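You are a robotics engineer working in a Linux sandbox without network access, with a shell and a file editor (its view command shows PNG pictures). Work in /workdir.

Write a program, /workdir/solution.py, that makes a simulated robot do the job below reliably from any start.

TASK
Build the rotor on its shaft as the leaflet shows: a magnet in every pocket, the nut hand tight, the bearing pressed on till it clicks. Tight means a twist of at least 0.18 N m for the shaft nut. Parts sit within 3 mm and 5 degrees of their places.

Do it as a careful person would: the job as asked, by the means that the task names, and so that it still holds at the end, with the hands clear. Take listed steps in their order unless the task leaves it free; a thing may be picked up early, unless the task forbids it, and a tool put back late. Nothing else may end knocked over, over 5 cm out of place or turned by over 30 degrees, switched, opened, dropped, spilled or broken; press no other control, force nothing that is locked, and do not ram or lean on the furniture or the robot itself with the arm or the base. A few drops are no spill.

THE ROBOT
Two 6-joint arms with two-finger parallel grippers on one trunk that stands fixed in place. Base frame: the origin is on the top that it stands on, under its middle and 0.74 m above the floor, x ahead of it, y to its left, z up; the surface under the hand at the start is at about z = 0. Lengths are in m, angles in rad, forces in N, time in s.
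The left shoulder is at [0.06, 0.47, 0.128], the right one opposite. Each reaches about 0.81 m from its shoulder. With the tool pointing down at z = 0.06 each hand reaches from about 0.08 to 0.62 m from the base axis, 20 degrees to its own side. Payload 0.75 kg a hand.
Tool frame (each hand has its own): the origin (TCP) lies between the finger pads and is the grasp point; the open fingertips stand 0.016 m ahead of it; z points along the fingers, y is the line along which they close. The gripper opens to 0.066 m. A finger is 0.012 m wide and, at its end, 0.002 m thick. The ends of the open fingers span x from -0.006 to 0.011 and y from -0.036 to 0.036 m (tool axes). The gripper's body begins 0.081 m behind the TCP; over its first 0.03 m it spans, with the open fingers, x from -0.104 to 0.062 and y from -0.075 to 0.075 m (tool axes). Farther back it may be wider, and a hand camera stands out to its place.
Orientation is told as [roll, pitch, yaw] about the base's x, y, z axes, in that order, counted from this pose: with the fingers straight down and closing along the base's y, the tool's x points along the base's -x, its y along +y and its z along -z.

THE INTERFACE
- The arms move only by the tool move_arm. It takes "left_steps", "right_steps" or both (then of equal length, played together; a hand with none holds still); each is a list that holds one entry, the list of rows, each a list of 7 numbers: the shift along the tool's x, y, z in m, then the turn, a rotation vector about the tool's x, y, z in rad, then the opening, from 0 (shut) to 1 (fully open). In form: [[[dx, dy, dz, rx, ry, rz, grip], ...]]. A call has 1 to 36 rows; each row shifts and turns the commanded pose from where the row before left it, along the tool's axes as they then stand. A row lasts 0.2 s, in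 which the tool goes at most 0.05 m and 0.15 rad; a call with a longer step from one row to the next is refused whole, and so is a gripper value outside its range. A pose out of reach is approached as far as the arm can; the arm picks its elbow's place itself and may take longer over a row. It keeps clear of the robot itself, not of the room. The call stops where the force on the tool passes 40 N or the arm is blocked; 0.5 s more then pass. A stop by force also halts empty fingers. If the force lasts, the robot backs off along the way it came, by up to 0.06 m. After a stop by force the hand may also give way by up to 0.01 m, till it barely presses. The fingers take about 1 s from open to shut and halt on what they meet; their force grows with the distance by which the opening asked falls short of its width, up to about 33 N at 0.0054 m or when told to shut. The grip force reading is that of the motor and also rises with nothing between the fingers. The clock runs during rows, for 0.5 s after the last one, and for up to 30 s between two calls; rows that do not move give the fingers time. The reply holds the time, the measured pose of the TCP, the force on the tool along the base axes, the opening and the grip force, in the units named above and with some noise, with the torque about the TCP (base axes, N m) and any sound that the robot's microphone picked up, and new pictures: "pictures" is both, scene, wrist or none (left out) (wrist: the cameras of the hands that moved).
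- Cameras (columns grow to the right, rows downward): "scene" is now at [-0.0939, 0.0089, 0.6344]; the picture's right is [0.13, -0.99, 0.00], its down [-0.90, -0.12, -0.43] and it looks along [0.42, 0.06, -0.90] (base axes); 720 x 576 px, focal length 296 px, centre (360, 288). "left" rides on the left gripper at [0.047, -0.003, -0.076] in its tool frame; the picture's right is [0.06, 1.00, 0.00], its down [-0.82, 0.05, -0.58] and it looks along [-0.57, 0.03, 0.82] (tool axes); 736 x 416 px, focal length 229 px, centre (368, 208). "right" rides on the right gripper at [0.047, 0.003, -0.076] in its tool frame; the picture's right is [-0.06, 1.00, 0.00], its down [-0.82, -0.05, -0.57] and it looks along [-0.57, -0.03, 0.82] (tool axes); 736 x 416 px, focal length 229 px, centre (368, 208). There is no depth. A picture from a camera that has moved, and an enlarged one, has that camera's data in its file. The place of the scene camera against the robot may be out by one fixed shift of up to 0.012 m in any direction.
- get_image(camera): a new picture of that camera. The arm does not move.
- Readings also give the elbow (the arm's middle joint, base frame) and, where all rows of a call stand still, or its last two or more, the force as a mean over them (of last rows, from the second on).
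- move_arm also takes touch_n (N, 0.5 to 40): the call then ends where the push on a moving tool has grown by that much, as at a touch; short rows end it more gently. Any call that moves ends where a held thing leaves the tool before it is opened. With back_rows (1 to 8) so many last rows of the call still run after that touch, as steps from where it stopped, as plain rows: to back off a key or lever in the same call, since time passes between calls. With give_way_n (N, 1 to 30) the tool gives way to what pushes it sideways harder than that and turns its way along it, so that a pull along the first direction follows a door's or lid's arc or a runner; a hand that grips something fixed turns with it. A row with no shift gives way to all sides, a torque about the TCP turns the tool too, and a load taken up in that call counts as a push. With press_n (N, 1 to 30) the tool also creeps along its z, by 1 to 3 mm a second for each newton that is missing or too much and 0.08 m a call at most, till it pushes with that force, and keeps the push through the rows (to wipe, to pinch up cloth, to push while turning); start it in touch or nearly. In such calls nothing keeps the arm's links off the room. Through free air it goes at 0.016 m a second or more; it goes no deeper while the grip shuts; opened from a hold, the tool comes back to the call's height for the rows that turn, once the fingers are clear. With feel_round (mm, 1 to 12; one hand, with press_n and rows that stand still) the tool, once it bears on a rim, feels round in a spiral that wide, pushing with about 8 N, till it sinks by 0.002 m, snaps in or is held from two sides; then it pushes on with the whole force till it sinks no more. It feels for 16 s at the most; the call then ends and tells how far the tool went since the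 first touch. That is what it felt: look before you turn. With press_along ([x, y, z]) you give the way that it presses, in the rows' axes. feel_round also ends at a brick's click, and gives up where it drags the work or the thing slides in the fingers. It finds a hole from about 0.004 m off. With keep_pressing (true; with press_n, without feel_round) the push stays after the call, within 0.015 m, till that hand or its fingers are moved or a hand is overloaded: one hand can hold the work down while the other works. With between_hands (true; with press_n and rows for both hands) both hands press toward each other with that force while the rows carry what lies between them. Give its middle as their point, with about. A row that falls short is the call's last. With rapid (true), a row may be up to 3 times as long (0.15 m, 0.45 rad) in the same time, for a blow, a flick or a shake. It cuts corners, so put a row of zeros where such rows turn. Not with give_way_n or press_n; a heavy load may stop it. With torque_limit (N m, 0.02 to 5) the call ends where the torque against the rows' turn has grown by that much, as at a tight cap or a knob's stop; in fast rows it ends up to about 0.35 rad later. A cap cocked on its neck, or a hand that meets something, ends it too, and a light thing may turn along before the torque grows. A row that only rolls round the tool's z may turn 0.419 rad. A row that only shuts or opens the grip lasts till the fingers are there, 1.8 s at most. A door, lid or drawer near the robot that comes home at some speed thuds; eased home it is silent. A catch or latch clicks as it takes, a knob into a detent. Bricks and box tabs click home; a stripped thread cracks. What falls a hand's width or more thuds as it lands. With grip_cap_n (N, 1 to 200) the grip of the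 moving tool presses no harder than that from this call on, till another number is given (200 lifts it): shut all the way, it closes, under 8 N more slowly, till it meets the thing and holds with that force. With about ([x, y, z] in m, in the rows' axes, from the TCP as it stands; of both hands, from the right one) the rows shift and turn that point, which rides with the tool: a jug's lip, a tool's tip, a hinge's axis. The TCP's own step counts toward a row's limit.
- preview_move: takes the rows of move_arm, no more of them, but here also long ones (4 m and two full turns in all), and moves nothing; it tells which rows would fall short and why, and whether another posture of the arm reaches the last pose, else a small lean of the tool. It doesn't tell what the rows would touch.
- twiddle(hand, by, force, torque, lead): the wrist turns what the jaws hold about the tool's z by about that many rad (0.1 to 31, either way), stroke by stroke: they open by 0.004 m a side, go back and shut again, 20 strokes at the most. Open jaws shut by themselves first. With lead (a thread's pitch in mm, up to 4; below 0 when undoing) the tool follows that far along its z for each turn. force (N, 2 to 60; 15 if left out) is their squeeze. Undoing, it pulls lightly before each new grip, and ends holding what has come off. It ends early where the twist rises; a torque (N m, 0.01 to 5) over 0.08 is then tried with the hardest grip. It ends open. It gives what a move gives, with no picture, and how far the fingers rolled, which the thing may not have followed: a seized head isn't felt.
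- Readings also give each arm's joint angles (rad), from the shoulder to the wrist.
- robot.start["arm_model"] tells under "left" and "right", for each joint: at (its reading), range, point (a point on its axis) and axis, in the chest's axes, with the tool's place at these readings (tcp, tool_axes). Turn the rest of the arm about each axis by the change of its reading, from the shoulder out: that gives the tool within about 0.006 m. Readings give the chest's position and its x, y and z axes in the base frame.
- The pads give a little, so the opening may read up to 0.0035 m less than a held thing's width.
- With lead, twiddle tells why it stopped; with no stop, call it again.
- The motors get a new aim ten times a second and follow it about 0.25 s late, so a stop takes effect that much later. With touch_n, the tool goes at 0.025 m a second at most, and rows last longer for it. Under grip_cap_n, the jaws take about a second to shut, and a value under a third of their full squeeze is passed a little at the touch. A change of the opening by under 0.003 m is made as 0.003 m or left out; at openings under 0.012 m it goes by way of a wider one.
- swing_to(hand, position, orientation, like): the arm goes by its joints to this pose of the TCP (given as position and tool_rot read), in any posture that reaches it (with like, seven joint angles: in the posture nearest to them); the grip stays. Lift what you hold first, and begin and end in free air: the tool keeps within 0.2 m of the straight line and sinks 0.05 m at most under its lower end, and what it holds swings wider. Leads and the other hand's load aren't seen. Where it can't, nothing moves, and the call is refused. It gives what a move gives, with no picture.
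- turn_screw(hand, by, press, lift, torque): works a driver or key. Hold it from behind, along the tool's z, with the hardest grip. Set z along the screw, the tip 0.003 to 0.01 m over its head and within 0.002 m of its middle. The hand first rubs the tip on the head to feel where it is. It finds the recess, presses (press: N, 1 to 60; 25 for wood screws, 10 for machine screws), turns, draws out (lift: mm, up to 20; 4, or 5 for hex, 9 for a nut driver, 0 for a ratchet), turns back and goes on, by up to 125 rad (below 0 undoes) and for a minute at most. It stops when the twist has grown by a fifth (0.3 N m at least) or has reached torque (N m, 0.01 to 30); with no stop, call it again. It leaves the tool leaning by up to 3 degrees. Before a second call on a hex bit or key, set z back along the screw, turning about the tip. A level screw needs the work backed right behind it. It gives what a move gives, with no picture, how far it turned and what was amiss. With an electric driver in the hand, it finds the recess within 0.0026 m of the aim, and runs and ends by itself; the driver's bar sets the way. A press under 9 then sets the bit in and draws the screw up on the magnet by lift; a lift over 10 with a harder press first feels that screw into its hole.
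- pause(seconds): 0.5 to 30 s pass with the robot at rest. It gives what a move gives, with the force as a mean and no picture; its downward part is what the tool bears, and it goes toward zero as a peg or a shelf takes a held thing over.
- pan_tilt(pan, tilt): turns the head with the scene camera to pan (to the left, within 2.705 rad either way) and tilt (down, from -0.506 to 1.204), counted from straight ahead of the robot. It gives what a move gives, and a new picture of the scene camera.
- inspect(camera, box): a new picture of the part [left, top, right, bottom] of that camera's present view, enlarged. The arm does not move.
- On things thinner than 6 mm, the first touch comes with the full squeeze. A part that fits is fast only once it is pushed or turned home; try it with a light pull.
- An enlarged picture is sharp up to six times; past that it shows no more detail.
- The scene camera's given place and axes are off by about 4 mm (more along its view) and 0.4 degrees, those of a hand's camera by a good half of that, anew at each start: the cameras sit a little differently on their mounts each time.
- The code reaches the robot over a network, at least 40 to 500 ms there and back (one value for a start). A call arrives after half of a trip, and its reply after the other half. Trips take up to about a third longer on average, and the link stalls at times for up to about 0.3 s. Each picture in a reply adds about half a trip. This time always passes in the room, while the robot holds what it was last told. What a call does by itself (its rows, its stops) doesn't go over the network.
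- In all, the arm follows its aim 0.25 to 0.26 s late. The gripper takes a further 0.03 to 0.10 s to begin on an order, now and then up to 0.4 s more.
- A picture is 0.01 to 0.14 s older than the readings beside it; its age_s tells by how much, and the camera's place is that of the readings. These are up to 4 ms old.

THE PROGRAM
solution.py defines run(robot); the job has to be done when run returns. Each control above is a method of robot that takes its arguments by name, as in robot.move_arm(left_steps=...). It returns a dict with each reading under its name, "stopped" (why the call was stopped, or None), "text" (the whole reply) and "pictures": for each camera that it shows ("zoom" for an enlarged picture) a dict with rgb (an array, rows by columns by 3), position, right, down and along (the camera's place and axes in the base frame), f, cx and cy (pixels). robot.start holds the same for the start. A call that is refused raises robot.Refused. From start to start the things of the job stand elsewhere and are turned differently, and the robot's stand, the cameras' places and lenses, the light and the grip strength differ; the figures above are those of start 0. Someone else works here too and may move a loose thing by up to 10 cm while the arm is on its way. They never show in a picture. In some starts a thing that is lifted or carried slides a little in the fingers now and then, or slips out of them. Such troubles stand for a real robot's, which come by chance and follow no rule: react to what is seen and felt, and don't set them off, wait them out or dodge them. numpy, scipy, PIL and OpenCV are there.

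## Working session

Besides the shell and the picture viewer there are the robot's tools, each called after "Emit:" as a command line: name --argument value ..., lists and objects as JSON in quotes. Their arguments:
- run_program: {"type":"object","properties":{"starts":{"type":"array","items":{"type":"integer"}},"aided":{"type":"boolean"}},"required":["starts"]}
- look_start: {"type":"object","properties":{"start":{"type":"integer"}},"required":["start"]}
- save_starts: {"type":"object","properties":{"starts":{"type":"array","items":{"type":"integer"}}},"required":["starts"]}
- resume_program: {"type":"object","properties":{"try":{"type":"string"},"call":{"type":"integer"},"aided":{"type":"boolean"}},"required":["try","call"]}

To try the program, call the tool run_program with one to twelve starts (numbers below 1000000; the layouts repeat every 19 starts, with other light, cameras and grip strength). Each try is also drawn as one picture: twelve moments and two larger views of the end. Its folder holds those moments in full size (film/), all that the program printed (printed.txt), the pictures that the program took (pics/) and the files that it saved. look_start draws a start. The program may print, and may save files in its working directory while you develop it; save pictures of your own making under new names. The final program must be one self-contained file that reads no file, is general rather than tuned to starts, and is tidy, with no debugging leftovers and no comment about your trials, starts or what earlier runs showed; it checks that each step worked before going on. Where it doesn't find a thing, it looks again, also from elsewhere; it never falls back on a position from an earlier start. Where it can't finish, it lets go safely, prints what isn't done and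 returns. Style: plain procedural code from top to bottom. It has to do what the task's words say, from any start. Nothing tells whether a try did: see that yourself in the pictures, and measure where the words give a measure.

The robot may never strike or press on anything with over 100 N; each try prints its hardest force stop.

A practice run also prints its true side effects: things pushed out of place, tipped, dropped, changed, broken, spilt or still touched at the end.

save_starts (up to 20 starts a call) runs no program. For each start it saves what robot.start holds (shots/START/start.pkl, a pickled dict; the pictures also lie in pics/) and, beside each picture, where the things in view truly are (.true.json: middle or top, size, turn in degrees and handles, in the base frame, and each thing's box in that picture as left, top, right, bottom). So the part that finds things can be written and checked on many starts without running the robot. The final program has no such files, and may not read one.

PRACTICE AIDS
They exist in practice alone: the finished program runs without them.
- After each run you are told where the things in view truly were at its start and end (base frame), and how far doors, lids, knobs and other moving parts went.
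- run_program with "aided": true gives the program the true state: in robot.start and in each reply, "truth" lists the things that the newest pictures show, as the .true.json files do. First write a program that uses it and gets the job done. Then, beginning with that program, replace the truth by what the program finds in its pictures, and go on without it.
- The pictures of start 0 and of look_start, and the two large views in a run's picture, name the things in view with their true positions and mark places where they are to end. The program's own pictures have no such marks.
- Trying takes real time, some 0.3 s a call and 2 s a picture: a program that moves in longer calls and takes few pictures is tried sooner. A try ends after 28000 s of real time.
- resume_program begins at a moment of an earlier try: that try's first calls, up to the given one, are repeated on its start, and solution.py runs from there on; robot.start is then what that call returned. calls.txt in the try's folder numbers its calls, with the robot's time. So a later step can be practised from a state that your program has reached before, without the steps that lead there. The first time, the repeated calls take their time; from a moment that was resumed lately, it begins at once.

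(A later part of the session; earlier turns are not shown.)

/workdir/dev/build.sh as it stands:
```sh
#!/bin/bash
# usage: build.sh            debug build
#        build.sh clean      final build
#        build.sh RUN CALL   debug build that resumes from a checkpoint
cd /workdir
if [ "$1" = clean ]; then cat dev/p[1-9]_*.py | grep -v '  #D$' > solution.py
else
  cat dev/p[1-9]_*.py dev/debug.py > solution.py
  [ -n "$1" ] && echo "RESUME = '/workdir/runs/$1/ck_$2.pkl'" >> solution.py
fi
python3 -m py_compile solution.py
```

```bash
cd /workdir; cat dev/check.py; grep -n 'pocket' runs/052_start130/log.txt | cut -c1-200; cat dev/p2_models.py dev/p3_vision.py
```

```text
import sys,pickle,glob,re,numpy as np
for run in sorted(glob.glob('/workdir/runs/'+sys.argv[1])):
    L=open(run+'/log.txt').read().split('\n'); M=pickle.load(open(run+'/meta.pkl','rb'))
    n2=[int(l[1:].split()[0]) for l in L if '===== second disc' in l]
    mags=set()
    if n2:
        for n in M:
            if isinstance(n,int) and n<=n2[0]+40 and M[n].get('truth'):
                mags|={tuple(np.round(np.array(t['centre'])/0.008).astype(int)[:2]) for t in M[n]['truth'] if 'magnet' in t['name'] and abs(t['centre'][2]-0.066)<0.0015}
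    tw=[l for l in L if 'tighten j6' in l][-1:]
    st=[l for l in L if 'stroke' in l][-1:]
    ev=[re.sub(r'\s+',' ',l)[:60] for l in L if re.search('SLIPPED|TROUBLE|stopped|wiggled',l)]
    sp=[l for l in L if 'push ' in l][-1:]
    print(run[-11:],'pockets',len(mags),'| twist',tw and tw[0].split()[-2],'|',st and ' '.join(st[0].split()[-6:]),'| push',sp and sp[0].split('push')[1].split()[0],'click' if any('snap' in l or 'click' in l for l in L) else 'NOCLICK','| slips',sum('SLIPPED' in l for l in L),'wig',sum('wiggled' in l for l in L),'looks',sum('look_for' in l for l in L),[l for l in L if 'TROUBLE' in l])
143:[190   335s] pocket 171 157 0.77 0.37 1
170:[226   395s] pocket 246 186 0.79 0.40 2
195:[263   460s] pocket 167 174 0.71 0.34 1
232:[309   534s] pocket 151 163 0.73 0.38 1
258:[343   592s] pocket 242 191 0.66 0.65 1
284:[377   650s] pocket 185 173 0.71 0.39 1
# ---------------------------------------------------------------- outlines of the parts (sizes in mm)
# An outline has a row for each sample of an edge: its point, its tangent, the side from which it
# is seen, and the colour that grows outward across it (zero where any contrast will do).

ANY = np.zeros(3)
DARK = np.array([0.58, 0.58, 0.58])
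YELLOW = np.array([-0.6, -0.2, 0.8])
RED = np.array([-0.8, 0.6, 0.2])


def level_edge(points, tangents, z, seen, colour):
    count = len(points)
    tangents = np.c_[tangents, np.zeros(count)]
    outward = np.cross(tangents, UP)
    side = {"top": np.tile(UP, (count, 1)), "near": outward, "far": -outward}[seen]
    return np.c_[points * MM, np.full(count, z * MM), tangents, side, np.tile(colour, (count, 1))]


def ring(radius, z, count, seen="top", colour=ANY, at=(0, 0), arc=(0, 360)):
    a = (arc[0] + (np.arange(count) + 0.5) / count * (arc[1] - arc[0])) * DEG
    return level_edge(radius * np.c_[np.cos(a), np.sin(a)] + at, np.c_[-np.sin(a), np.cos(a)], z, seen, colour)


def chain(corners, z, step, seen="top", colour=ANY):
    """Straight level edges from corner to corner, counterclockwise."""
    edges = []
    for a, b in zip(np.array(corners[:-1], float), np.array(corners[1:], float)):
        along = np.linspace(0, 1, max(2, round(norm(b - a) / step)) + 2)[1:-1, None]
        edges.append(level_edge(a + along * (b - a), np.tile(unit(b - a), (len(along), 1)), z, seen, colour))
    return np.vstack(edges)


def rectangle(hx, hy, z, step, seen="top", colour=ANY, at=(0, 0)):
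    return chain(np.array([(hx, -hy), (hx, hy), (-hx, hy), (-hx, -hy), (hx, -hy)]) + at, z, step, seen, colour)


def hexagon(radius, z, step, seen="top", colour=ANY):
    a = np.arange(7) * 60 * DEG
    return chain(radius * np.c_[np.cos(a), np.sin(a)], z, step, seen, colour)


def segment(a, b, count, side, colour=ANY):
    a, b = np.array(a) * MM, np.array(b) * MM
    along = np.linspace(0, 1, count + 2)[1:-1, None]
    return np.c_[a + along * (b - a), np.tile(np.r_[unit(b - a), side, colour], (count, 1))]


def placed(T, edges):
    R = T[:3, :3]
    return np.c_[apply(T, edges[:, :3]), edges[:, 3:6] @ R.T, edges[:, 6:9] @ R.T, edges[:, 9:]]


def repeated(edges, count):
    return np.vstack([placed(pose(axes=rz(2 * np.pi * k / count)), edges) for k in range(count)])


def box_edges(half, step):
    """The edges of a standing box, each of them once for either of its faces."""
    edges, axes = [], np.diag(half)
    for (face, across, along), side, end in product(permutations(axes), (1, -1), (1, -1)):
        middle = side * face + end * across + axes[2]
        edges.append(segment(middle - along, middle + along, round(2 * norm(along) / step), side * unit(face)))
    return np.vstack(edges)


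def cylinder(radius, z0, z1, corners=24):
    """Corner points of a solid."""
    return np.vstack([ring(radius, z, corners, arc=(-180 / corners, 360 - 180 / corners))[:, :3] for z in (z0, z1)])


def cuboid(xs, ys, zs):
    return np.stack(np.meshgrid(xs, ys, zs), -1).reshape(-1, 3) * MM


# The key and all keyways point along their part's x.
STAND_BASE = np.vstack([
    rectangle(54.4, 54.4, 11.7, 9, "far"), rectangle(55, 55, 0, 9, "near"),
    repeated(np.vstack([ring(4.35, 15.2, 14, "far", DARK, (43, 43)), ring(4.35, 12, 14, "near", DARK, (43, 43))]), 4),
    ring(23.9, 12, 36, "near", DARK), ring(23.9, 23.6, 36, "far", DARK)])
STAND_TIP = np.vstack([ring(5.02, 120.5, 24), ring(3.9, 122.1, 16, "near"), ring(6.04, 109.3, 20, "near")])
STAND = np.vstack([STAND_BASE, ring(13, 43.2, 24), STAND_TIP])
STAND_SOLIDS = [(23.5, 12, 24), (17, 26, 33), (13, 34, 43), (9, 44, 98), (6.5, 99, 109), (5.5, 110, 122)]

TRAY = np.vstack([rectangle(42, 72, 13, 9, "far", YELLOW), rectangle(42, 72, 3, 9, "near", YELLOW)])
TRAY_PLATE = cuboid((-44, 44), (-90, 90), (0, 3))
PEG_FOOT = cuboid((-28, 28), (-16, 16), (0, 3))
TRAY_SLOTS = [pose((x * MM, y * MM, 4 * MM)) for y in (50, 0, -50) for x in (-28, 28)]

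DISC_RIM = np.vstack([ring(27, 5.4, 60, "far", YELLOW), ring(27, 0.6, 60, "near", YELLOW)])
DISC_NOTCH = [(8, -2.9), (10.95, -2.9), (10.95, 2.9), (8, 2.9)]
DISC_HOLE = np.vstack([
    edges for z, seen in ((5.45, "near"), (0.26, "far"))
    for edges in (chain(DISC_NOTCH, z, 0.5, seen, -YELLOW), ring(8.33, z, 30, seen, -YELLOW, arc=(25, 335)))])
DISC_KEYWAY = np.vstack([
    DISC_HOLE[DISC_HOLE[:, 0] > 8 * MM], chain([(8.3, -2.95), (11.3, -2.95), (11.3, 2.95), (8.3, 2.95)], 5.6, 0.7)])

STACK_POCKETS = placed(pose(axes=rz(30 * DEG)), repeated(rectangle(2.73, 8.76, 32, 2.2, "top", DARK, (20.74, 0)), 6))
STACK_KEYWAY = chain([(8, -2.62), (10.75, -2.62), (10.75, 2.62), (8, 2.62)], 32, 0.9, "top", DARK)
STACK = np.vstack([
    ring(27, 32, 48), ring(27, 0, 36, "near"), STACK_POCKETS, ring(8.18, 32, 20, "top", DARK, arc=(25, 335))])

NUT = np.vstack([hexagon(13.86, 8.25, 1.6, "far", DARK), hexagon(13.86, 0.75, 1.6, "near", DARK), ring(8.25, 8.25, 30)])
NUT_TOP = hexagon(13, 9, 1.6, "near", DARK)
NUT_CROWN = np.vstack([hexagon(13.86, 8.25, 1.6, "far", DARK), NUT_TOP])

BEARING = np.vstack([ring(16, 9.2, 36, "far"), ring(12.93, 10, 48, "top", RED), ring(9.17, 10, 36, "top", -RED)])

MAGNET_END = rectangle(2.5, 8.5, 31.5, 1)
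MAGNET_HEAD = np.vstack([
    MAGNET_END, repeated(segment((2, -8, 32), (2, 8, 32), 14, (1, 0, 0)), 2),
    *(repeated(segment((2.1, y, 13), (2.1, y, 31.5), 10, (1, 0, 0)), 2) for y in (8.5, -8.5))])
MAGNET_BOX = placed(pose(0.25 * MM * UP), box_edges((2.25, 8.25, 15.75), 1.2))
MAGNET_FACES = repeated(np.vstack([
    *(segment((2.5, y, 0), (2.5, y, 32), 14, (1, 0, 0)) for y in np.linspace(-6.8, 6.8, 7)),
    segment((0, 8.5, 0), (0, 8.5, 32), 28, (0, 1, 0)),
    segment((0, 0, 32), (0, 8, 32), 7, UP), segment((0, 0, 0), (0, 8, 0), 7, -UP)]), 2)
POCKETS = [pose(axes=rz((30 + 60 * k) * DEG)) @ pose((20.74 * MM, 0, 0)) for k in range(6)]


def finger_edges(gap):
    """The fingertips' outline as the hand's camera sees it, in the tool's frame."""
    edges = []
    for side in (1, -1):
        y = side * gap / 2 / MM
        corners = [(14.53, y + side * 14.6, -13.7), (8.48, y + side * 1.25, 16.3),
                   (8.48, y, 16.3), (-1.42, y, 16.3), (-8.17, y, -23.7)]
        for k in (0, 2, 3):
            a, b = corners[k:k + 2][::side]
            edges.append(segment(a, b, 14, (0, 0, -1), DARK))
    return np.vstack(edges)


def finger_solids(gap):
    """Corner points of each finger, in the tool's frame."""
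    sections = [((-1.7, 8.7), 2, 16.5), ((-8.5, 15), 15.5, -14), ((-20, 27), 27, -50), ((-24, 26), 27, -68)]
    return [np.vstack([cuboid(xs, side * (gap / 2 / MM + np.array([0, thick])), [z]) for xs, thick, z in sections])
            for side in (1, -1)]


def kind(name, outline, period, solid, width=0, tips=0, pad=3.5, detail=np.zeros((0, 12))):
    """period: the turn after which the outline repeats (degrees, 0 if round). width: across the grip.
    tips: the fingertips' height over the underside. pad: the part's place along the tool's x.
    detail: more edges, for a close look."""
    return SimpleNamespace(name=name, outline=outline, period=period, solid=solid, radius=norm(solid[:, :2]).max(),
                           height=solid[:, 2].max(), width=width * MM, tips=tips * MM, pad=pad * MM, detail=detail)


A_STAND = kind("stand", STAND_BASE, 90, cuboid((-55, 55), (-55, 55), (0, 12)))
A_TRAY = kind("tray", TRAY, 180, cuboid((-42, 42), (-72, 72), (0, 13.5)))
A_DISC = kind("disc", DISC_RIM, 0, cylinder(27, 0, 6), 54, 0, detail=DISC_HOLE)
A_STACK = kind("stack", STACK, 60, cylinder(27, 0, 32), 54, 12, detail=STACK_KEYWAY)
A_MAGNET = kind("magnet", MAGNET_HEAD, 180, cuboid((-2.5, 2.5), (-8.5, 8.5), (0, 32)), 17, 14)
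A_NUT = kind("nut", NUT, 60, cylinder(13.86, 0, 9, 6), 24, 1.5, pad=0, detail=NUT_TOP)
A_BEARING = kind("bearing", BEARING, 0, cylinder(16, 0, 10), 32, 1.5)
LOOSE = (A_DISC, A_STACK, A_MAGNET, A_NUT, A_BEARING)
ANY_WAY = {  # outlines that hold however the part lies, and whatever it lies on
    "disc": np.vstack([DISC_RIM, DISC_HOLE[norm(DISC_HOLE[:, :2]) < 8.4 * MM]]) * np.repeat((1, 0), (9, 3)),
    "stack": np.vstack([ring(27, 32, 48), ring(27, 31.8, 48, "near"), ring(27, 0, 48, "near"), ring(8.18, 32, 20)]),
    "magnet": MAGNET_BOX,
    "nut": np.vstack([NUT, NUT_TOP]) * np.repeat((1, 0), (9, 3)),
    "bearing": np.vstack([BEARING, ring(16, 0.8, 36, "near")])}
KEYWAYS = {"disc": DISC_KEYWAY, "stack": STACK_KEYWAY}

# Heights over the table.
PEG = 14 * MM
COLLAR = 43.7 * MM
STACK_FOOT = COLLAR + A_DISC.height
STACK_TOP = STACK_FOOT + A_STACK.height
NUT_SEAT = STACK_TOP + A_DISC.height
THREAD_START = 97 * MM
BEARING_SEAT = 98.5 * MM
BEARING_CATCH = 100.3 * MM  # where the bearing rests before it is pressed
SHAFT_TIP = 122 * MM
PITCH = 1.5 * MM


# ---------------------------------------------------------------- finding outlines in pictures


def camera_pose(picture):
    axes = np.c_[picture["right"], picture["down"], picture["along"]]
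    return pose(picture["position"], Rotation.from_matrix(axes).as_matrix())


def make_view(picture, camera):
    """A picture with its camera's pose. Square roots of the colours even out dark and light."""
    image = cv2.GaussianBlur(np.sqrt(picture["rgb"].astype(np.float32) * 255), (0, 0), 0.8)
    return SimpleNamespace(image=image, camera=camera, f=picture["f"], hidden=np.zeros(image.shape[:2], np.uint8),
                           centre=np.array([picture["cx"], picture["cy"]]) - 0.5)


def to_pixels(view, points):
    """Pixels of points that are given in the camera's frame."""
    return points[..., :2] / np.maximum(points[..., 2:], 0.004) * view.f + view.centre


def project(view, points):
    return to_pixels(view, apply(inv(view.camera), points))


def sample(image, pixels):
    pixels = pixels.astype(np.float32)
    return cv2.remap(image, pixels[..., 0], pixels[..., 1], cv2.INTER_LINEAR, borderMode=cv2.BORDER_REPLICATE)


def hide(view, points, margin=2):
    """Marks what a convex solid covers in the view."""
    hull = cv2.convexHull(np.round(project(view, points)).astype(np.int32))
    cv2.fillConvexPoly(view.hidden, hull, 1)
    cv2.polylines(view.hidden, [hull], True, 1, 2 * margin + 1)


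def unshaded(view, T, edges, solids):
    """The samples that the part's own upright cylinders (radius, foot, top) leave in sight."""
    P = edges[:, :3] / MM
    ray = apply(inv(T), view.camera[:3, 3]) / MM - P
    keep = np.ones(len(P), bool)
    for radius, foot, top in solids:
        nearest = -np.sum(P[:, :2] * ray[:, :2], 1) / np.sum(ray[:, :2] ** 2, 1)
        along = np.clip(nearest, (foot - P[:, 2]) / ray[:, 2], (top - P[:, 2]) / ray[:, 2])
        keep &= (P[:, 2] > foot + 0.3) | (norm(P[:, :2] + along[:, None] * ray[:, :2]) > radius)
    return edges[keep]


def facing_samples(view, T, edges):
    """Of the samples that face the camera: point in the camera's frame, pixel, outward normal, colour."""
    E = placed(inv(view.camera) @ T, edges)
    E = E[(np.sum(E[:, 6:9] * unit(E[:, :3]), 1) < -0.04) & (E[:, 2] > 0.02)]
    pixels = to_pixels(view, E[:, :3])
    tangent = unit(to_pixels(view, E[:, :3] + 1e-4 * E[:, 3:6]) - pixels)
    return E[:, :3], pixels, np.c_[-tangent[:, 1], tangent[:, 0]], E[:, 9:]


def in_sight(view, pixels):
    size = np.array(view.hidden.shape[::-1])
    u, v = np.clip(np.round(pixels), 0, size - 1).astype(int).T
    return np.all((pixels > 3) & (pixels < size - 4), 1) & (view.hidden[v, u] == 0)


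def nearest_edges(view, pixels, normals, colours, reach, spread):
    """How far along each normal the likeliest edge lies (px), and its contrast (0 for none)."""
    steps = np.arange(-np.ceil(reach) - 1, np.ceil(reach) + 1.1, 0.5)
    across = pixels[:, None] + steps[:, None] * normals[:, None]
    tangents = np.c_[normals[:, 1], -normals[:, 0]][:, None]
    profile = np.mean([sample(view.image, across + k * spread * tangents) for k in (-1, -0.5, 0, 0.5, 1)], 0)
    slope = profile[:, 2:] - profile[:, :-2]
    slope = np.where(colours.any(1)[:, None], np.einsum("nkc,nc->nk", slope, colours), norm(slope))
    before, here, after, steps = slope[:, :-2], slope[:, 1:-1], slope[:, 2:], steps[2:-2]
    peak = (here >= before) & (here > after) & (here > 2)
    score = peak * np.sqrt(np.abs(here)) * np.exp(-(steps / reach) ** 2)
    best = np.arange(len(pixels)), score.argmax(1)
    bend = np.minimum(before[best] - 2 * here[best] + after[best], -1e-6)
    offset = steps[best[1]] + np.clip(0.25 * (before[best] - after[best]) / bend, -0.5, 0.5)
    return offset, here[best] * peak[best]


def measure(view, T, edges, reach):
    """For the samples in sight: offset to the picture's edge (m), its contrast, how the offset
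    changes with a nudge of the pose, and the size of a pixel there."""
    points, pixels, normals, colours = facing_samples(view, T, edges)
    seen = in_sight(view, pixels)
    if seen.sum() < 3:
        return np.zeros(0), np.zeros(0), np.zeros((0, 6)), MM
    points, pixels, normals, colours = points[seen], pixels[seen], normals[seen], colours[seen]
    pixel = np.median(points[:, 2]) / view.f
    spread = np.clip(0.5 * MM / pixel, 1, 4)
    offset, contrast = nearest_edges(view, pixels, normals, colours, max(reach / pixel, 1.8), spread)
    way = np.c_[normals, -np.sum(normals * points[:, :2], 1) / points[:, 2]] * (view.f * pixel / points[:, 2:])
    way = way @ view.camera[:3, :3].T
    return offset * pixel, contrast, np.c_[way, np.cross(apply(view.camera, points) - T[:3, 3], way)], pixel


def support(view, T, edges):
    """The share of the samples in sight that lie on an edge of the picture, and their number."""
    offset, contrast, _, pixel = measure(view, T, edges, 0.7 * MM)
    good = (contrast > 2.8) & (np.abs(offset) < max(0.35 * MM, pixel))
    return (good.mean() if len(good) else 0.0), len(good)


def closeness(view, T, edges):
    """Like the support, but finer: 1 where all samples lie exactly on clear edges."""
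    offset, contrast, _, _ = measure(view, T, edges, 0.5 * MM)
    return np.sum(np.minimum(contrast / 8, 1) * np.exp(-(offset / (0.3 * MM)) ** 2)) / max(len(offset), 1)


def certainty(view, T, edges):
    """Like the closeness, but high only if the edges on every side are there, and most of them in sight."""
    _, pixels, normals, _ = facing_samples(view, T, edges)
    offset, contrast, _, _ = measure(view, T, edges, 0.5 * MM)
    if len(offset) < 10:
        return 0.0
    seen = in_sight(view, pixels)
    outward = (normals * np.sign(np.sum(normals * (pixels - pixels.mean(0)), 1))[:, None])[seen]
    alike = np.exp(12 * (outward @ outward.T - 1))
    good = alike @ (np.minimum(contrast / 8, 1) * np.exp(-(offset / (0.45 * MM)) ** 4)) / alike.sum(1)
    return np.exp(np.average(np.log(good + 0.02), weights=1 / alike.sum(1))) * min(1, 1.5 * seen.mean())


def fit(views, T, edges, doubt, reaches=(2.5, 1.6, 1.0, 0.6, 0.5)):
    """Refines a part's pose in one view or a list of them. doubt: how far it may be off, for
    the shift along (mm) and the turn about (degrees) the base's axes. reaches: in mm."""
    expected, firmness = T, np.diag(1 / (np.array(doubt) * np.repeat([MM, DEG], 3)) ** 2)
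    for reach in reaches:
        measures = [measure(view, T, edges, reach * MM) for view in np.atleast_1d(views)]
        offset, contrast, J = (np.concatenate([entry[k] for entry in measures]) for k in range(3))
        scatter = max(0.25 * reach * MM, 0.6 * max(entry[3] for entry in measures))
        away, change = difference(T, expected), np.zeros(6)
        for _ in range(6):
            weight = np.minimum(contrast / 8, 1) / (scatter ** 2 + (offset - J @ change) ** 2) / 3
            change = np.linalg.solve(J.T @ (weight[:, None] * J) + firmness, J.T @ (weight * offset) - firmness @ away)
        T = nudged(T, change)
    return T


def edge_maps(view, scale, colours):
    """For each colour and each of 16 directions, how clearly such an edge runs through each pixel."""
    image = cv2.resize(view.image, None, fx=scale, fy=scale, interpolation=cv2.INTER_AREA)
    gx, gy = (cv2.Sobel(image, cv2.CV_32F, *order) / 8 for order in ((1, 0), (0, 1)))
    hidden = cv2.resize(view.hidden, image.shape[1::-1], interpolation=cv2.INTER_NEAREST) > 0
    maps = np.zeros((len(colours), 16) + image.shape[:2], np.float32)
    for k in range(16):
        c, s = float(np.cos(k * np.pi / 8)), float(np.sin(k * np.pi / 8))
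        across, along = c * gx + s * gy, c * gy - s * gx
        for i, colour in enumerate(colours.astype(np.float32)):
            slope = across @ colour - np.abs(along @ colour) if colour.any() else norm(across) - norm(along)
            clarity = np.where(hidden, 0, np.maximum(slope, 0) / (np.abs(slope) + 4)).astype(np.float32)
            maps[i, k] = cv2.blur(cv2.dilate(clarity, np.ones((3, 3))), (3, 3))
    maps[:, :, hidden] = 0.2
    maps[..., [0, -1], :] = maps[..., [0, -1]] = 0.1
    return maps


def match_scores(view, poses, edges, shifts, pixel):
    """How well the outline lies on the picture's edges, for each pose with each shift."""
    camera = inv(view.camera)
    depth = np.median(apply(camera, [T[:3, 3] for T in poses])[:, 2])
    scale = min(1.0, max(depth, 0.08) / view.f / pixel)
    colours = np.unique(edges[:, 9:], axis=0)
    maps = edge_maps(view, scale, colours)
    height, width = maps.shape[2:]
    steps = np.float32(camera[:3, :3] @ shifts.T)
    f, cx, cy = np.float32(np.r_[view.f, view.centre + 0.5] * scale)
    scores = np.zeros((len(poses), len(shifts)), np.float32)
    for row, T in enumerate(poses):
        points, _, normals, wanted = facing_samples(view, T, edges)
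        ways = np.round(np.arctan2(normals[:, 1], normals[:, 0]) * 8 / np.pi).astype(int) % 16
        layers = np.int32(norm(wanted[:, None] - colours).argmin(1) * 16 + ways)[:, None]
        x, y, z = np.float32(points.T[:, :, None]) + steps[:, None]
        zoom = f / np.maximum(z, 0.004)
        u, v = np.int32(np.clip(x * zoom + cx, 0, width - 1)), np.int32(np.clip(y * zoom + cy, 0, height - 1))
        scores[row] = maps.take((layers * height + v) * width + u).sum(0) / max(len(points), 1)
    return scores


def best_places(views, poses, edges, shifts, pixel, count=1, apart=0.02):
    """Tries each pose with each shift in one view or a list of them, at a coarseness of pixel (m).
    Gives the best results that lie apart from each other."""
    scores = sum(match_scores(view, poses, edges, shifts, pixel) for view in np.atleast_1d(views)) + 1
    places, found = np.array([T[:3, 3] for T in poses]), []
    while len(found) < count and scores.any():
        i, k = np.unravel_index(scores.argmax(), scores.shape)
        found.append(shifted(poses[i], shifts[k]))
        scores[norm(places[:, None] + shifts - found[-1][:3, 3]) < apart] = 0
    return found


def turned(T, angles):
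    """The pose turned about its own z by each of the angles (degrees)."""
    return [T @ pose(axes=rz(a * DEG)) for a in angles]


def thinned(edges, count):
    return edges[::max(1, len(edges) // count)]


def locate(view, part, centres, half, pixel, count):
    """Looks for a part that lies level within half of any of the centres.
    Gives (support, pose) for so many of its likeliest places, best first."""
    turns = np.linspace(0, part.period, int(part.period * DEG * part.radius / (2.5 * pixel)) + 1, endpoint=False)
    poses = [T for centre in centres for T in turned(pose(centre), turns)]
    apart = 1.2 * part.radius if len(centres) > 1 else 0.0025
    found = []
    for T in best_places(view, poses, thinned(part.outline, 110), grid(half, pixel), pixel, count, apart):
        edges = unshaded(view, T, part.outline, STAND_SOLIDS if part is A_STAND else [])
        T = fit(view, T, edges, (5, 5, 2, 0.3, 0.3, 10), np.maximum(np.array([2, 1.5, 1, 0.6, 0.4]) * pixel / MM, 0.5))
        share, seen = support(view, T, edges)
        found.append((share * min(1, 2 * seen / max(1, len(facing_samples(view, T, edges)[0]))), T))
    return sorted(found, key=lambda entry: -entry[0])


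def closest_fit(view, poses, edges, shifts, doubt):
    """Of all these poses with all these small shifts, the one that fits best once it is refined."""
    starts = best_places(view, poses, thinned(edges, 110), shifts, 0.0006, 10, 0.0021)
    fits = [fit(view, T, edges, doubt, (1.3, 0.9, 0.6, 0.5, 0.4)) for T in starts]
    return max(fits, key=lambda T: closeness(view, T, edges))
```

```bash
cd /workdir; dev/build.sh clean; mkdir -p dev/old/v13; cp dev/p[1-9]_*.py solution.py dev/old/v13/; grep -nE 'log\(|state\(|DBG|#D|truth|open\(|checkpoint' solution.py; awk 'length>120{print FILENAME": "FNR": "length}' solution.py; wc -l solution.py; python3 -m pyflakes solution.py 2>&1 | head; python3 - <<'EOF'
import ast,re
src=open('/workdir/solution.py').read(); t=ast.parse(src)
names=[n.name for n in t.body if isinstance(n,(ast.FunctionDef,ast.ClassDef))]+[x.id for n in t.body if isinstance(n,ast.Assign) for x in n.targets if isinstance(x,ast.Name)]
print([n for n in names if len(re.findall(r'\b'+n+r'\b',src))<2])
print(len(re.findall(r'\n\n\n\n',src)))
EOF
md5sum solution.py
```

```text
407:    return np.exp(np.average(np.log(good + 0.02), weights=1 / alike.sum(1))) * min(1, 1.5 * seen.mean())
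1948 solution.py
python3.13: No module named pyflakes
['run']
0
0a9b128ab144f483dee53edf53b4761c  solution.py
```

Emit:
run_program --starts '[1024,1025,1026,1027,1028,1029,1030,1031,1032,1033,1034,1035]'

```text
start 1024: the program ran to its end; ended at 3578 s after 1857 calls; force stops 0; side effects: none; picture: runs/053_start1024/film.png
truly, at the start (base frame, m): lamination stack middle [0.284, 0.265, 0.016], turned 147.0 degrees; brass end disc middle [0.165, 0.142, 0.017], turned -120.0 degrees; brass end disc middle [0.165, 0.238, 0.017], turned -40.0 degrees; magnet blank middle [0.172, -0.14, 0.02], turned -90.0 degrees; magnet blank middle [0.172, -0.19, 0.02], turned -90.0 degrees; magnet blank middle [0.172, -0.24, 0.02], turned -90.0 degrees; magnet blank middle [0.228, -0.14, 0.02], turned -90.0 degrees; magnet blank middle [0.228, -0.19, 0.02], turned -90.0 degrees; magnet blank middle [0.228, -0.24, 0.02], turned -90.0 degrees; shaft nut middle [0.272, 0.032, 0.005], turned 125.0 degrees; rotor bearing middle [0.019, -0.109, 0.005], turned -141.0 degrees; rotor leaflet middle [0.449, -0.125, 0.133], turned -97.0 degrees
truly, at the end (base frame, m): lamination stack middle [0.2, 0.0, 0.066], turned -88.0 degrees; brass end disc middle [0.166, 0.141, 0.017], turned -119.0 degrees; brass end disc middle [0.2, 0.0, 0.047], turned -90.0 degrees; magnet blank middle [0.206, -0.038, 0.015], turned -110.0 degrees; shaft nut middle [0.272, 0.032, 0.005], turned 125.0 degrees; rotor bearing middle [0.019, -0.109, 0.005], turned -141.0 degrees; clipboard middle [0.465, 0.46, 0.009], turned -95.0 degrees; rotor leaflet middle [0.449, -0.125, 0.133], turned -97.0 degrees
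Not done: magnet 6, second disc, nut, tightening the nut, bearing, pressing the bearing - the magnet is not to be seen where a hand can get it

start 1025: the program ran to its end; ended at 1622 s after 834 calls; force stops 0; side effects: none; picture: runs/053_start1025/film.png
truly, at the start (base frame, m): lamination stack middle [0.262, 0.049, 0.016], turned 82.0 degrees; brass end disc middle [0.117, 0.142, 0.017], turned -106.0 degrees; brass end disc middle [0.115, 0.238, 0.017], turned -40.0 degrees; magnet blank middle [0.122, -0.14, 0.02], turned -90.0 degrees; magnet blank middle [0.122, -0.19, 0.02], turned -90.0 degrees; magnet blank middle [0.122, -0.24, 0.02], turned -90.0 degrees; magnet blank middle [0.178, -0.14, 0.02], turned -90.0 degrees; magnet blank middle [0.178, -0.19, 0.02], turned -90.0 degrees; magnet blank middle [0.178, -0.24, 0.02], turned -90.0 degrees; shaft nut middle [-0.024, -0.243, 0.005], turned -52.0 degrees; rotor bearing middle [0.277, -0.251, 0.005], turned 83.0 degrees; clipboard middle [0.415, 0.46, 0.009], turned -95.0 degrees
truly, at the end (base frame, m): lamination stack middle [0.15, 0.0, 0.066], turned -89.0 degrees; brass end disc middle [0.15, 0.0, 0.047], turned -91.0 degrees; brass end disc middle [0.15, 0.0, 0.085], turned -92.0 degrees; rotor bearing middle [0.15, 0.0, 0.104], turned -97.0 degrees; clipboard middle [0.415, 0.46, 0.009], turned -95.0 degrees
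The nut is tightened with 0.38 N m.
The bearing is home, with a click.

start 1026: the program ran to its end; ended at 1012 s after 587 calls; force stops 0; side effects: none; picture: runs/053_start1026/film.png
truly, at the start (base frame, m): lamination stack middle [0.351, 0.041, 0.016], turned 68.0 degrees; brass end disc middle [0.215, 0.142, 0.017], turned -120.0 degrees; brass end disc middle [0.215, 0.238, 0.017], turned -40.0 degrees; magnet blank middle [0.222, -0.14, 0.02], turned -90.0 degrees; magnet blank middle [0.222, -0.19, 0.02], turned -90.0 degrees; magnet blank middle [0.222, -0.24, 0.02], turned -90.0 degrees; magnet blank middle [0.278, -0.14, 0.02], turned -90.0 degrees; magnet blank middle [0.278, -0.19, 0.02], turned -90.0 degrees; magnet blank middle [0.278, -0.24, 0.02], turned -90.0 degrees; shaft nut middle [0.348, -0.096, 0.005], turned 174.0 degrees; rotor bearing middle [0.109, -0.245, 0.005], turned -10.0 degrees; clipboard middle [0.515, 0.46, 0.009], turned -95.0 degrees
truly, at the end (base frame, m): lamination stack middle [0.25, 0.0, 0.066], turned -90.0 degrees; brass end disc middle [0.25, 0.0, 0.085], turned -90.0 degrees; brass end disc middle [0.25, 0.0, 0.047], turned -93.0 degrees; rotor bearing middle [0.25, 0.0, 0.104], turned -140.0 degrees; clipboard middle [0.515, 0.46, 0.009], turned -95.0 degrees
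The nut is tightened with 0.33 N m.
The bearing is home, with a click.

start 1027: the program ran to its end; ended at 969 s after 625 calls; force stops 0; side effects: none; picture: runs/053_start1027/film.png
truly, at the start (base frame, m): lamination stack middle [0.375, -0.094, 0.016], turned 15.0 degrees; brass end disc middle [0.215, 0.142, 0.017], turned -120.0 degrees; brass end disc middle [0.215, 0.238, 0.017], turned -40.0 degrees; magnet blank middle [0.222, -0.14, 0.02], turned -90.0 degrees; magnet blank middle [0.222, -0.19, 0.02], turned -90.0 degrees; magnet blank middle [0.222, -0.24, 0.02], turned -90.0 degrees; magnet blank middle [0.278, -0.14, 0.02], turned -90.0 degrees; magnet blank middle [0.278, -0.19, 0.02], turned -90.0 degrees; magnet blank middle [0.278, -0.24, 0.02], turned -90.0 degrees; shaft nut middle [0.375, 0.137, 0.005], turned -79.0 degrees; rotor bearing middle [0.061, -0.094, 0.005], turned 24.0 degrees; clipboard middle [0.515, 0.46, 0.009], turned -95.0 degrees; rotor leaflet middle [0.525, -0.009, 0.133], turned -88.0 degrees
truly, at the end (base frame, m): lamination stack middle [0.25, 0.0, 0.066], turned -92.0 degrees; brass end disc middle [0.25, 0.0, 0.085], turned -87.0 degrees; brass end disc middle [0.25, 0.0, 0.047], turned -89.0 degrees; shaft nut middle [0.25, 0.0, 0.092], turned 44.0 degrees; rotor bearing middle [0.25, 0.0, 0.104], turned -26.0 degrees; clipboard middle [0.515, 0.46, 0.009], turned -95.0 degrees
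The nut is tightened with 0.34 N m.
The bearing is home, with a click.

start 1028: the program ran to its end; ended at 1419 s after 864 calls; force stops 0; side effects: none; picture: runs/053_start1028/film.png
truly, at the start (base frame, m): lamination stack middle [0.249, 0.264, 0.016], turned 140.0 degrees; brass end disc middle [0.114, 0.24, 0.017], turned -127.0 degrees; brass end disc middle [0.115, 0.338, 0.017], turned -40.0 degrees; magnet blank middle [0.122, -0.04, 0.02], turned -90.0 degrees; magnet blank middle [0.122, -0.09, 0.02], turned -90.0 degrees; magnet blank middle [0.122, -0.14, 0.02], turned -90.0 degrees; magnet blank middle [0.178, -0.04, 0.02], turned -90.0 degrees; magnet blank middle [0.178, -0.09, 0.02], turned -90.0 degrees; magnet blank middle [0.178, -0.14, 0.02], turned -90.0 degrees; shaft nut middle [0.107, -0.213, 0.005], turned -80.0 degrees; rotor bearing middle [0.255, 0.038, 0.005], turned -30.0 degrees; rotor leaflet middle [0.43, 0.022, 0.133], turned -92.0 degrees
truly, at the end (base frame, m): lamination stack middle [0.15, 0.1, 0.066], turned -93.0 degrees; brass end disc middle [0.15, 0.1, 0.047], turned -92.0 degrees; brass end disc middle [0.15, 0.1, 0.085], turned -91.0 degrees; rotor bearing middle [0.15, 0.1, 0.104], turned -27.0 degrees; clipboard middle [0.415, 0.56, 0.009], turned -95.0 degrees
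The nut is tightened with 0.33 N m.
The bearing is home, with a click.

start 1029: the program ran to its end; ended at 864 s after 537 calls; force stops 0; side effects: none; picture: runs/053_start1029/film.png
truly, at the start (base frame, m): lamination stack middle [0.286, 0.175, 0.016], turned -36.0 degrees; brass end disc middle [0.165, 0.142, 0.017], turned -120.0 degrees; brass end disc middle [0.167, 0.238, 0.017], turned -44.0 degrees; magnet blank middle [0.172, -0.14, 0.02], turned -90.0 degrees; magnet blank middle [0.172, -0.19, 0.02], turned -90.0 degrees; magnet blank middle [0.172, -0.24, 0.02], turned -90.0 degrees; magnet blank middle [0.228, -0.14, 0.02], turned -90.0 degrees; magnet blank middle [0.228, -0.19, 0.02], turned -90.0 degrees; magnet blank middle [0.228, -0.24, 0.02], turned -90.0 degrees; shaft nut middle [0.36, -0.293, 0.005], turned -162.0 degrees; rotor bearing middle [0.319, 0.057, 0.005], turned -38.0 degrees; rotor leaflet middle [0.513, -0.037, 0.133], turned -87.0 degrees
truly, at the end (base frame, m): lamination stack middle [0.2, 0.0, 0.066], turned -91.0 degrees; brass end disc middle [0.2, 0.0, 0.085], turned -91.0 degrees; rotor bearing middle [0.2, 0.0, 0.104], turned 163.0 degrees; clipboard middle [0.465, 0.46, 0.009], turned -95.0 degrees
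The nut is tightened with 0.35 N m.
The bearing is home, with a click.

start 1030: the program ran to its end; ended at 1330 s after 693 calls; force stops 0; side effects: none; picture: runs/053_start1030/film.png
truly, at the start (base frame, m): lamination stack middle [0.266, 0.173, 0.016], turned -23.0 degrees; brass end disc middle [0.115, 0.092, 0.017], turned -120.0 degrees; brass end disc middle [0.114, 0.186, 0.017], turned -31.0 degrees; magnet blank middle [0.122, -0.19, 0.02], turned -90.0 degrees; magnet blank middle [0.122, -0.24, 0.02], turned -90.0 degrees; magnet blank middle [0.122, -0.29, 0.02], turned -90.0 degrees; magnet blank middle [0.178, -0.19, 0.02], turned -90.0 degrees; magnet blank middle [0.178, -0.24, 0.02], turned -90.0 degrees; magnet blank middle [0.178, -0.29, 0.02], turned -90.0 degrees; shaft nut middle [0.005, -0.171, 0.005], turned 32.0 degrees; rotor bearing middle [0.21, -0.387, 0.005], turned -22.0 degrees; rotor leaflet middle [0.406, -0.131, 0.133], turned -82.0 degrees; clipboard middle [0.415, 0.41, 0.009], turned -95.0 degrees
truly, at the end (base frame, m): lamination stack middle [0.15, -0.05, 0.066], turned -89.0 degrees; brass end disc middle [0.15, -0.05, 0.047], turned -89.0 degrees; brass end disc middle [0.15, -0.05, 0.085], turned -92.0 degrees; rotor bearing middle [0.15, -0.05, 0.104], turned 37.0 degrees; clipboard middle [0.415, 0.41, 0.009], turned -95.0 degrees; rotor leaflet middle [0.406, -0.131, 0.133], turned -82.0 degrees
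The nut is tightened with 0.34 N m.
The bearing is home, with a click.

start 1031: the program ran to its end; ended at 934 s after 594 calls; force stops 0; side effects: none; picture: runs/053_start1031/film.png
truly, at the start (base frame, m): lamination stack middle [0.314, 0.156, 0.016], turned -104.0 degrees; brass end disc middle [0.215, 0.142, 0.017], turned -120.0 degrees; brass end disc middle [0.215, 0.238, 0.017], turned -40.0 degrees; magnet blank middle [0.222, -0.14, 0.02], turned -90.0 degrees; magnet blank middle [0.222, -0.19, 0.02], turned -90.0 degrees; magnet blank middle [0.222, -0.24, 0.02], turned -90.0 degrees; magnet blank middle [0.278, -0.14, 0.02], turned -90.0 degrees; magnet blank middle [0.278, -0.19, 0.02], turned -90.0 degrees; magnet blank middle [0.278, -0.24, 0.02], turned -90.0 degrees; shaft nut middle [0.377, -0.166, 0.005], turned -46.0 degrees; rotor bearing middle [0.111, -0.039, 0.005], turned -93.0 degrees; rotor leaflet middle [0.539, -0.092, 0.133], turned -91.0 degrees
truly, at the end (base frame, m): lamination stack middle [0.25, 0.0, 0.066], turned -90.0 degrees; brass end disc middle [0.25, 0.0, 0.085], turned -90.0 degrees; brass end disc middle [0.25, 0.0, 0.047], turned -90.0 degrees; shaft nut middle [0.25, 0.0, 0.092], turned -150.0 degrees; rotor bearing middle [0.25, 0.0, 0.104], turned -123.0 degrees; clipboard middle [0.515, 0.46, 0.009], turned -95.0 degrees
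The nut is tightened with 0.35 N m.
The bearing is home, with a click.

start 1032: the program ran to its end; ended at 1103 s after 662 calls; force stops 0; side effects: none; picture: runs/053_start1032/film.png
truly, at the start (base frame, m): lamination stack middle [0.322, 0.294, 0.016], turned 86.0 degrees; brass end disc middle [0.215, 0.192, 0.017], turned -120.0 degrees; brass end disc middle [0.215, 0.288, 0.017], turned -40.0 degrees; magnet blank middle [0.222, -0.09, 0.02], turned -90.0 degrees; magnet blank middle [0.222, -0.14, 0.02], turned -90.0 degrees; magnet blank middle [0.222, -0.19, 0.02], turned -90.0 degrees; magnet blank middle [0.278, -0.09, 0.02], turned -90.0 degrees; magnet blank middle [0.278, -0.14, 0.02], turned -90.0 degrees; magnet blank middle [0.278, -0.19, 0.02], turned -90.0 degrees; shaft nut middle [0.169, 0.038, 0.005], turned -69.0 degrees; rotor bearing middle [0.092, -0.017, 0.005], turned 52.0 degrees; rotor leaflet middle [0.513, -0.041, 0.133], turned -101.0 degrees
truly, at the end (base frame, m): lamination stack middle [0.25, 0.05, 0.066], turned -90.0 degrees; brass end disc middle [0.25, 0.05, 0.085], turned -87.0 degrees; brass end disc middle [0.25, 0.05, 0.047], turned -88.0 degrees; rotor bearing middle [0.25, 0.05, 0.104], turned -108.0 degrees; clipboard middle [0.515, 0.51, 0.009], turned -95.0 degrees
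The nut is tightened with 0.34 N m.
The bearing is home, with a click.

start 1033: the program ran to its end; ended at 1231 s after 708 calls; force stops 0; side effects: none; picture: runs/053_start1033/film.png
truly, at the start (base frame, m): lamination stack middle [0.298, 0.123, 0.016], turned 42.0 degrees; brass end disc middle [0.164, 0.194, 0.017], turned -117.0 degrees; brass end disc middle [0.167, 0.287, 0.017], turned -42.0 degrees; magnet blank middle [0.172, -0.09, 0.02], turned -90.0 degrees; magnet blank middle [0.172, -0.14, 0.02], turned -90.0 degrees; magnet blank middle [0.172, -0.19, 0.02], turned -90.0 degrees; magnet blank middle [0.228, -0.09, 0.02], turned -90.0 degrees; magnet blank middle [0.228, -0.14, 0.02], turned -90.0 degrees; magnet blank middle [0.228, -0.19, 0.02], turned -90.0 degrees; shaft nut middle [0.302, -0.104, 0.005], turned -170.0 degrees; rotor bearing middle [0.089, -0.001, 0.005], turned 179.0 degrees; rotor leaflet middle [0.486, 0.044, 0.133], turned -91.0 degrees
truly, at the end (base frame, m): lamination stack middle [0.2, 0.05, 0.066], turned -93.0 degrees; brass end disc middle [0.2, 0.05, 0.047], turned -92.0 degrees; brass end disc middle [0.2, 0.05, 0.085], turned -90.0 degrees; rotor bearing middle [0.2, 0.05, 0.104], turned 120.0 degrees; clipboard middle [0.465, 0.51, 0.009], turned -95.0 degrees
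The nut is tightened with 0.36 N m.
The bearing is home, with a click.

start 1034: the program ran to its end; ended at 1184 s after 606 calls; force stops 0; side effects: none; picture: runs/053_start1034/film.png
truly, at the start (base frame, m): lamination stack middle [0.316, 0.062, 0.016], turned 76.0 degrees; brass end disc middle [0.165, 0.092, 0.017], turned -120.0 degrees; brass end disc middle [0.165, 0.188, 0.017], turned -40.0 degrees; magnet blank middle [0.172, -0.19, 0.02], turned -90.0 degrees; magnet blank middle [0.172, -0.24, 0.02], turned -90.0 degrees; magnet blank middle [0.172, -0.29, 0.02], turned -90.0 degrees; magnet blank middle [0.228, -0.19, 0.02], turned -90.0 degrees; magnet blank middle [0.228, -0.24, 0.02], turned -90.0 degrees; magnet blank middle [0.228, -0.29, 0.02], turned -90.0 degrees; shaft nut middle [0.282, -0.114, 0.005], turned -85.0 degrees; rotor bearing middle [0.28, -0.017, 0.005], turned 103.0 degrees; rotor leaflet middle [0.477, -0.124, 0.133], turned -88.0 degrees
truly, at the end (base frame, m): lamination stack middle [0.2, -0.05, 0.066], turned -88.0 degrees; brass end disc middle [0.2, -0.05, 0.047], turned -88.0 degrees; brass end disc middle [0.2, -0.05, 0.085], turned -88.0 degrees; rotor bearing middle [0.2, -0.05, 0.104], turned -177.0 degrees; clipboard middle [0.465, 0.41, 0.009], turned -95.0 degrees; rotor leaflet middle [0.477, -0.124, 0.133], turned -88.0 degrees
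The nut is tightened with 0.35 N m.
The bearing is home, with a click.

start 1035: the program ran to its end; ended at 1003 s after 607 calls; force stops 1, the hardest at 42 N; side effects: none; picture: runs/053_start1035/film.png
truly, at the start (base frame, m): lamination stack middle [0.207, 0.169, 0.016], turned 51.0 degrees; brass end disc middle [0.115, 0.092, 0.017], turned -120.0 degrees; brass end disc middle [0.115, 0.188, 0.017], turned -40.0 degrees; magnet blank middle [0.122, -0.19, 0.02], turned -90.0 degrees; magnet blank middle [0.122, -0.24, 0.02], turned -90.0 degrees; magnet blank middle [0.122, -0.29, 0.02], turned -90.0 degrees; magnet blank middle [0.178, -0.19, 0.02], turned -90.0 degrees; magnet blank middle [0.178, -0.24, 0.02], turned -90.0 degrees; magnet blank middle [0.178, -0.29, 0.02], turned -90.0 degrees; shaft nut middle [0.259, -0.305, 0.005], turned -159.0 degrees; rotor bearing middle [0.217, 0.019, 0.005], turned 178.0 degrees; rotor leaflet middle [0.412, -0.137, 0.133], turned -83.0 degrees; clipboard middle [0.415, 0.41, 0.009], turned -95.0 degrees
truly, at the end (base frame, m): lamination stack middle [0.15, -0.05, 0.066], turned -92.0 degrees; brass end disc middle [0.15, -0.05, 0.085], turned -92.0 degrees; brass end disc middle [0.15, -0.05, 0.047], turned -91.0 degrees; magnet blank middle [0.132, -0.06, 0.066], turned -61.0 degrees; magnet blank middle [0.168, -0.061, 0.066], turned 58.0 degrees; magnet blank middle [0.133, -0.039, 0.066], turned -123.0 degrees; magnet blank middle [0.15, -0.071, 0.066], turned -2.0 degrees; magnet blank middle [0.168, -0.04, 0.066], turned -62.0 degrees; magnet blank middle [0.151, -0.029, 0.066], turned 179.0 degrees; shaft nut middle [0.15, -0.05, 0.092], turned 43.0 degrees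; rotor bearing middle [0.15, -0.05, 0.104], turned -165.0 degrees; clipboard middle [0.415, 0.41, 0.009], turned -95.0 degrees; rotor leaflet middle [0.412, -0.137, 0.133], turned -83.0 degrees
The nut is tightened with 0.34 N m.
The bearing is home, though no click was heard.
```

```bash
cd /workdir; ls runs/053_start1035; head -5 runs/053_start1035/calls.txt | cut -c1-300; tail -42 runs/053_start1035/calls.txt | cut -c1-260
```

```text
calls.txt
film
film.png
pics
printed.txt
solution.py
1 2.0 s move_arm
2 4.1 s move_arm
3 5.3 s pan_tilt
4 5.5 s get_image
5 5.7 s inspect
566 941.7 s inspect
567 943.7 s move_arm
568 945.8 s move_arm
569 950.9 s move_arm
570 952.4 s move_arm
571 952.5 s inspect
572 953.9 s move_arm
573 955.2 s move_arm
574 956.4 s move_arm
575 957.7 s move_arm
576 959.0 s move_arm
577 960.3 s move_arm
578 961.5 s move_arm
579 962.8 s move_arm
580 964.6 s move_arm
581 966.5 s move_arm
582 968.2 s move_arm
583 969.4 s move_arm
584 970.9 s move_arm
585 972.8 s move_arm
586 972.9 s inspect
587 974.2 s move_arm
588 975.7 s move_arm
589 977.1 s move_arm
590 978.8 s move_arm
591 980.1 s move_arm
592 981.3 s move_arm
593 982.6 s move_arm
594 983.9 s move_arm
595 985.3 s move_arm
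596 986.8 s move_arm
597 988.3 s move_arm
598 989.8 s move_arm
599 991.2 s move_arm
600 992.3 s move_arm
601 993.5 s move_arm
602 994.8 s move_arm
603 996.5 s move_arm
604 998.1 s move_arm
605 998.3 s inspect
606 999.3 s move_arm
607 1002.7 s move_arm
```

View /workdir/runs/053_start1024/film.png

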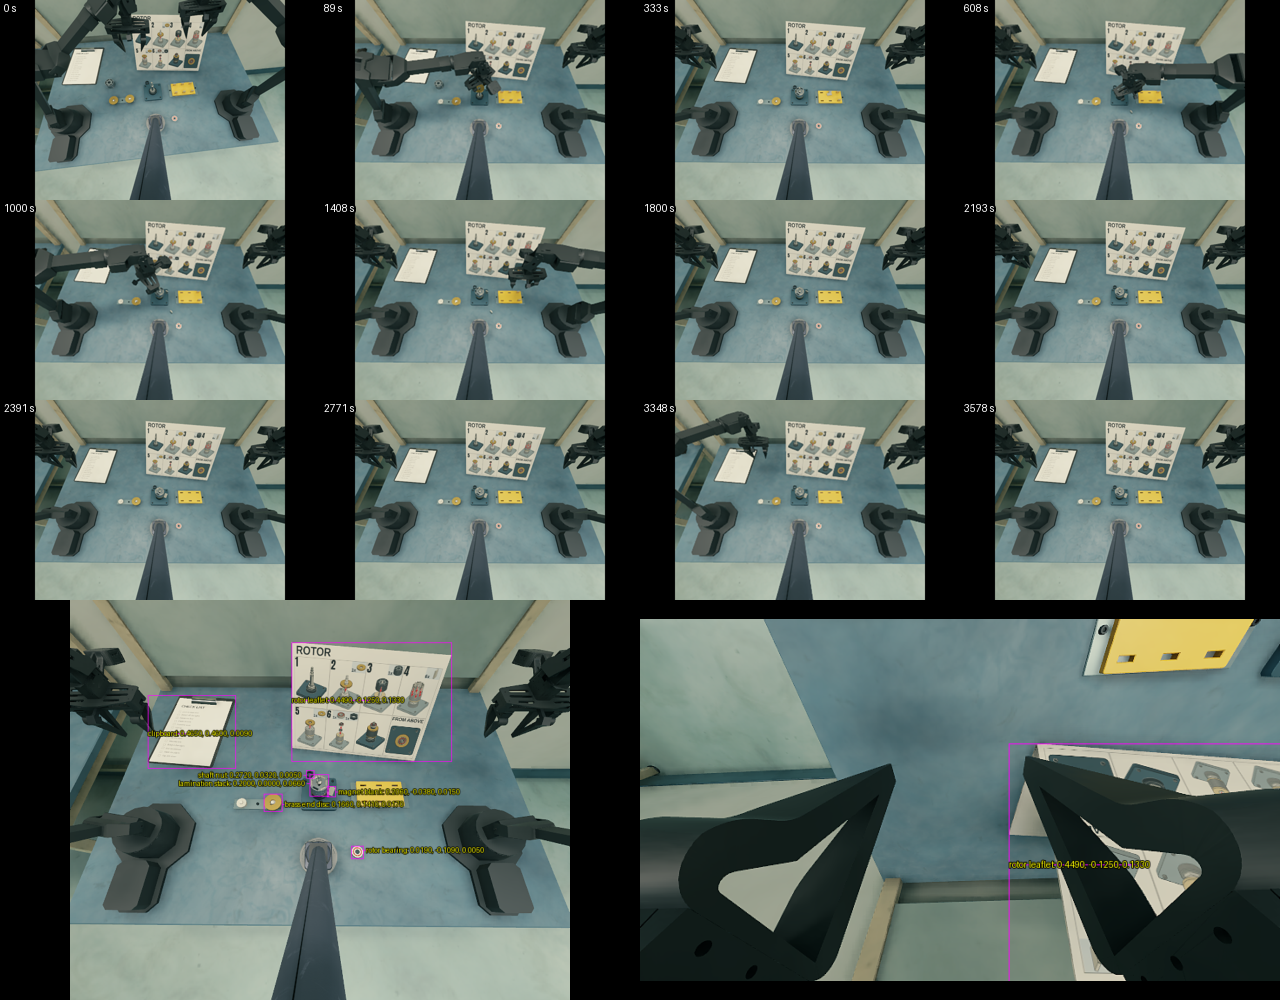

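```bash
cd /workdir; dev/build.sh; grep -n pan_tilt runs/053_start10*/calls.txt | awk -F: '{print $1, $3}' | cut -c10-60 | tr '\n' ';'
```

```text
start1024/calls.txt 3 7.5 s pan_tilt;start1024/calls.txt 216 332.7 s pan_tilt;start1024/calls.txt 349 575.9 s pan_tilt;start1024/calls.txt 408 690.8 s pan_tilt;start1024/calls.txt 531 947.5 s pan_tilt;start1024/calls.txt 684 1264.9 s pan_tilt;start1024/calls.txt 980 1799.5 s pan_tilt;start1024/calls.txt 1165 2192.9 s pan_tilt;start1024/calls.txt 1204 2265.4 s pan_tilt;start1024/calls.txt 1265 2391.2 s pan_tilt;start1024/calls.txt 1441 2770.3 s pan_tilt;start1024/calls.txt 1490 2858.8 s pan_tilt;start1025/calls.txt 3 5.8 s pan_tilt;start1025/calls.txt 102 202.3 s pan_tilt;start1025/calls.txt 142 266.4 s pan_tilt;start1025/calls.txt 234 431.8 s pan_tilt;start1025/calls.txt 379 685.6 s pan_tilt;start1026/calls.txt 3 5.3 s pan_tilt;start1027/calls.txt 3 5.2 s pan_tilt;start1027/calls.txt 11 11.6 s pan_tilt;start1027/calls.txt 22 18.8 s pan_tilt;start1028/calls.txt 3 5.3 s pan_tilt;start1028/calls.txt 182 254.2 s pan_tilt;start1028/calls.txt 239 359.0 s pan_tilt;start1028/calls.txt 792 1313.5 s pan_tilt;start1029/calls.txt 3 7.0 s pan_tilt;start1030/calls.txt 3 5.3 s pan_tilt;start1031/calls.txt 3 6.9 s pan_tilt;start1031/calls.txt 89 134.6 s pan_tilt;start1032/calls.txt 4 8.0 s pan_tilt;start1033/calls.txt 3 7.3 s pan_tilt;start1033/calls.txt 107 179.6 s pan_tilt;start1033/calls.txt 353 551.7 s pan_tilt;start1034/calls.txt 3 7.6 s pan_tilt;start1035/calls.txt 3 5.3 s pan_tilt;start1035/calls.txt 537 905.3 s pan_tilt;
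```

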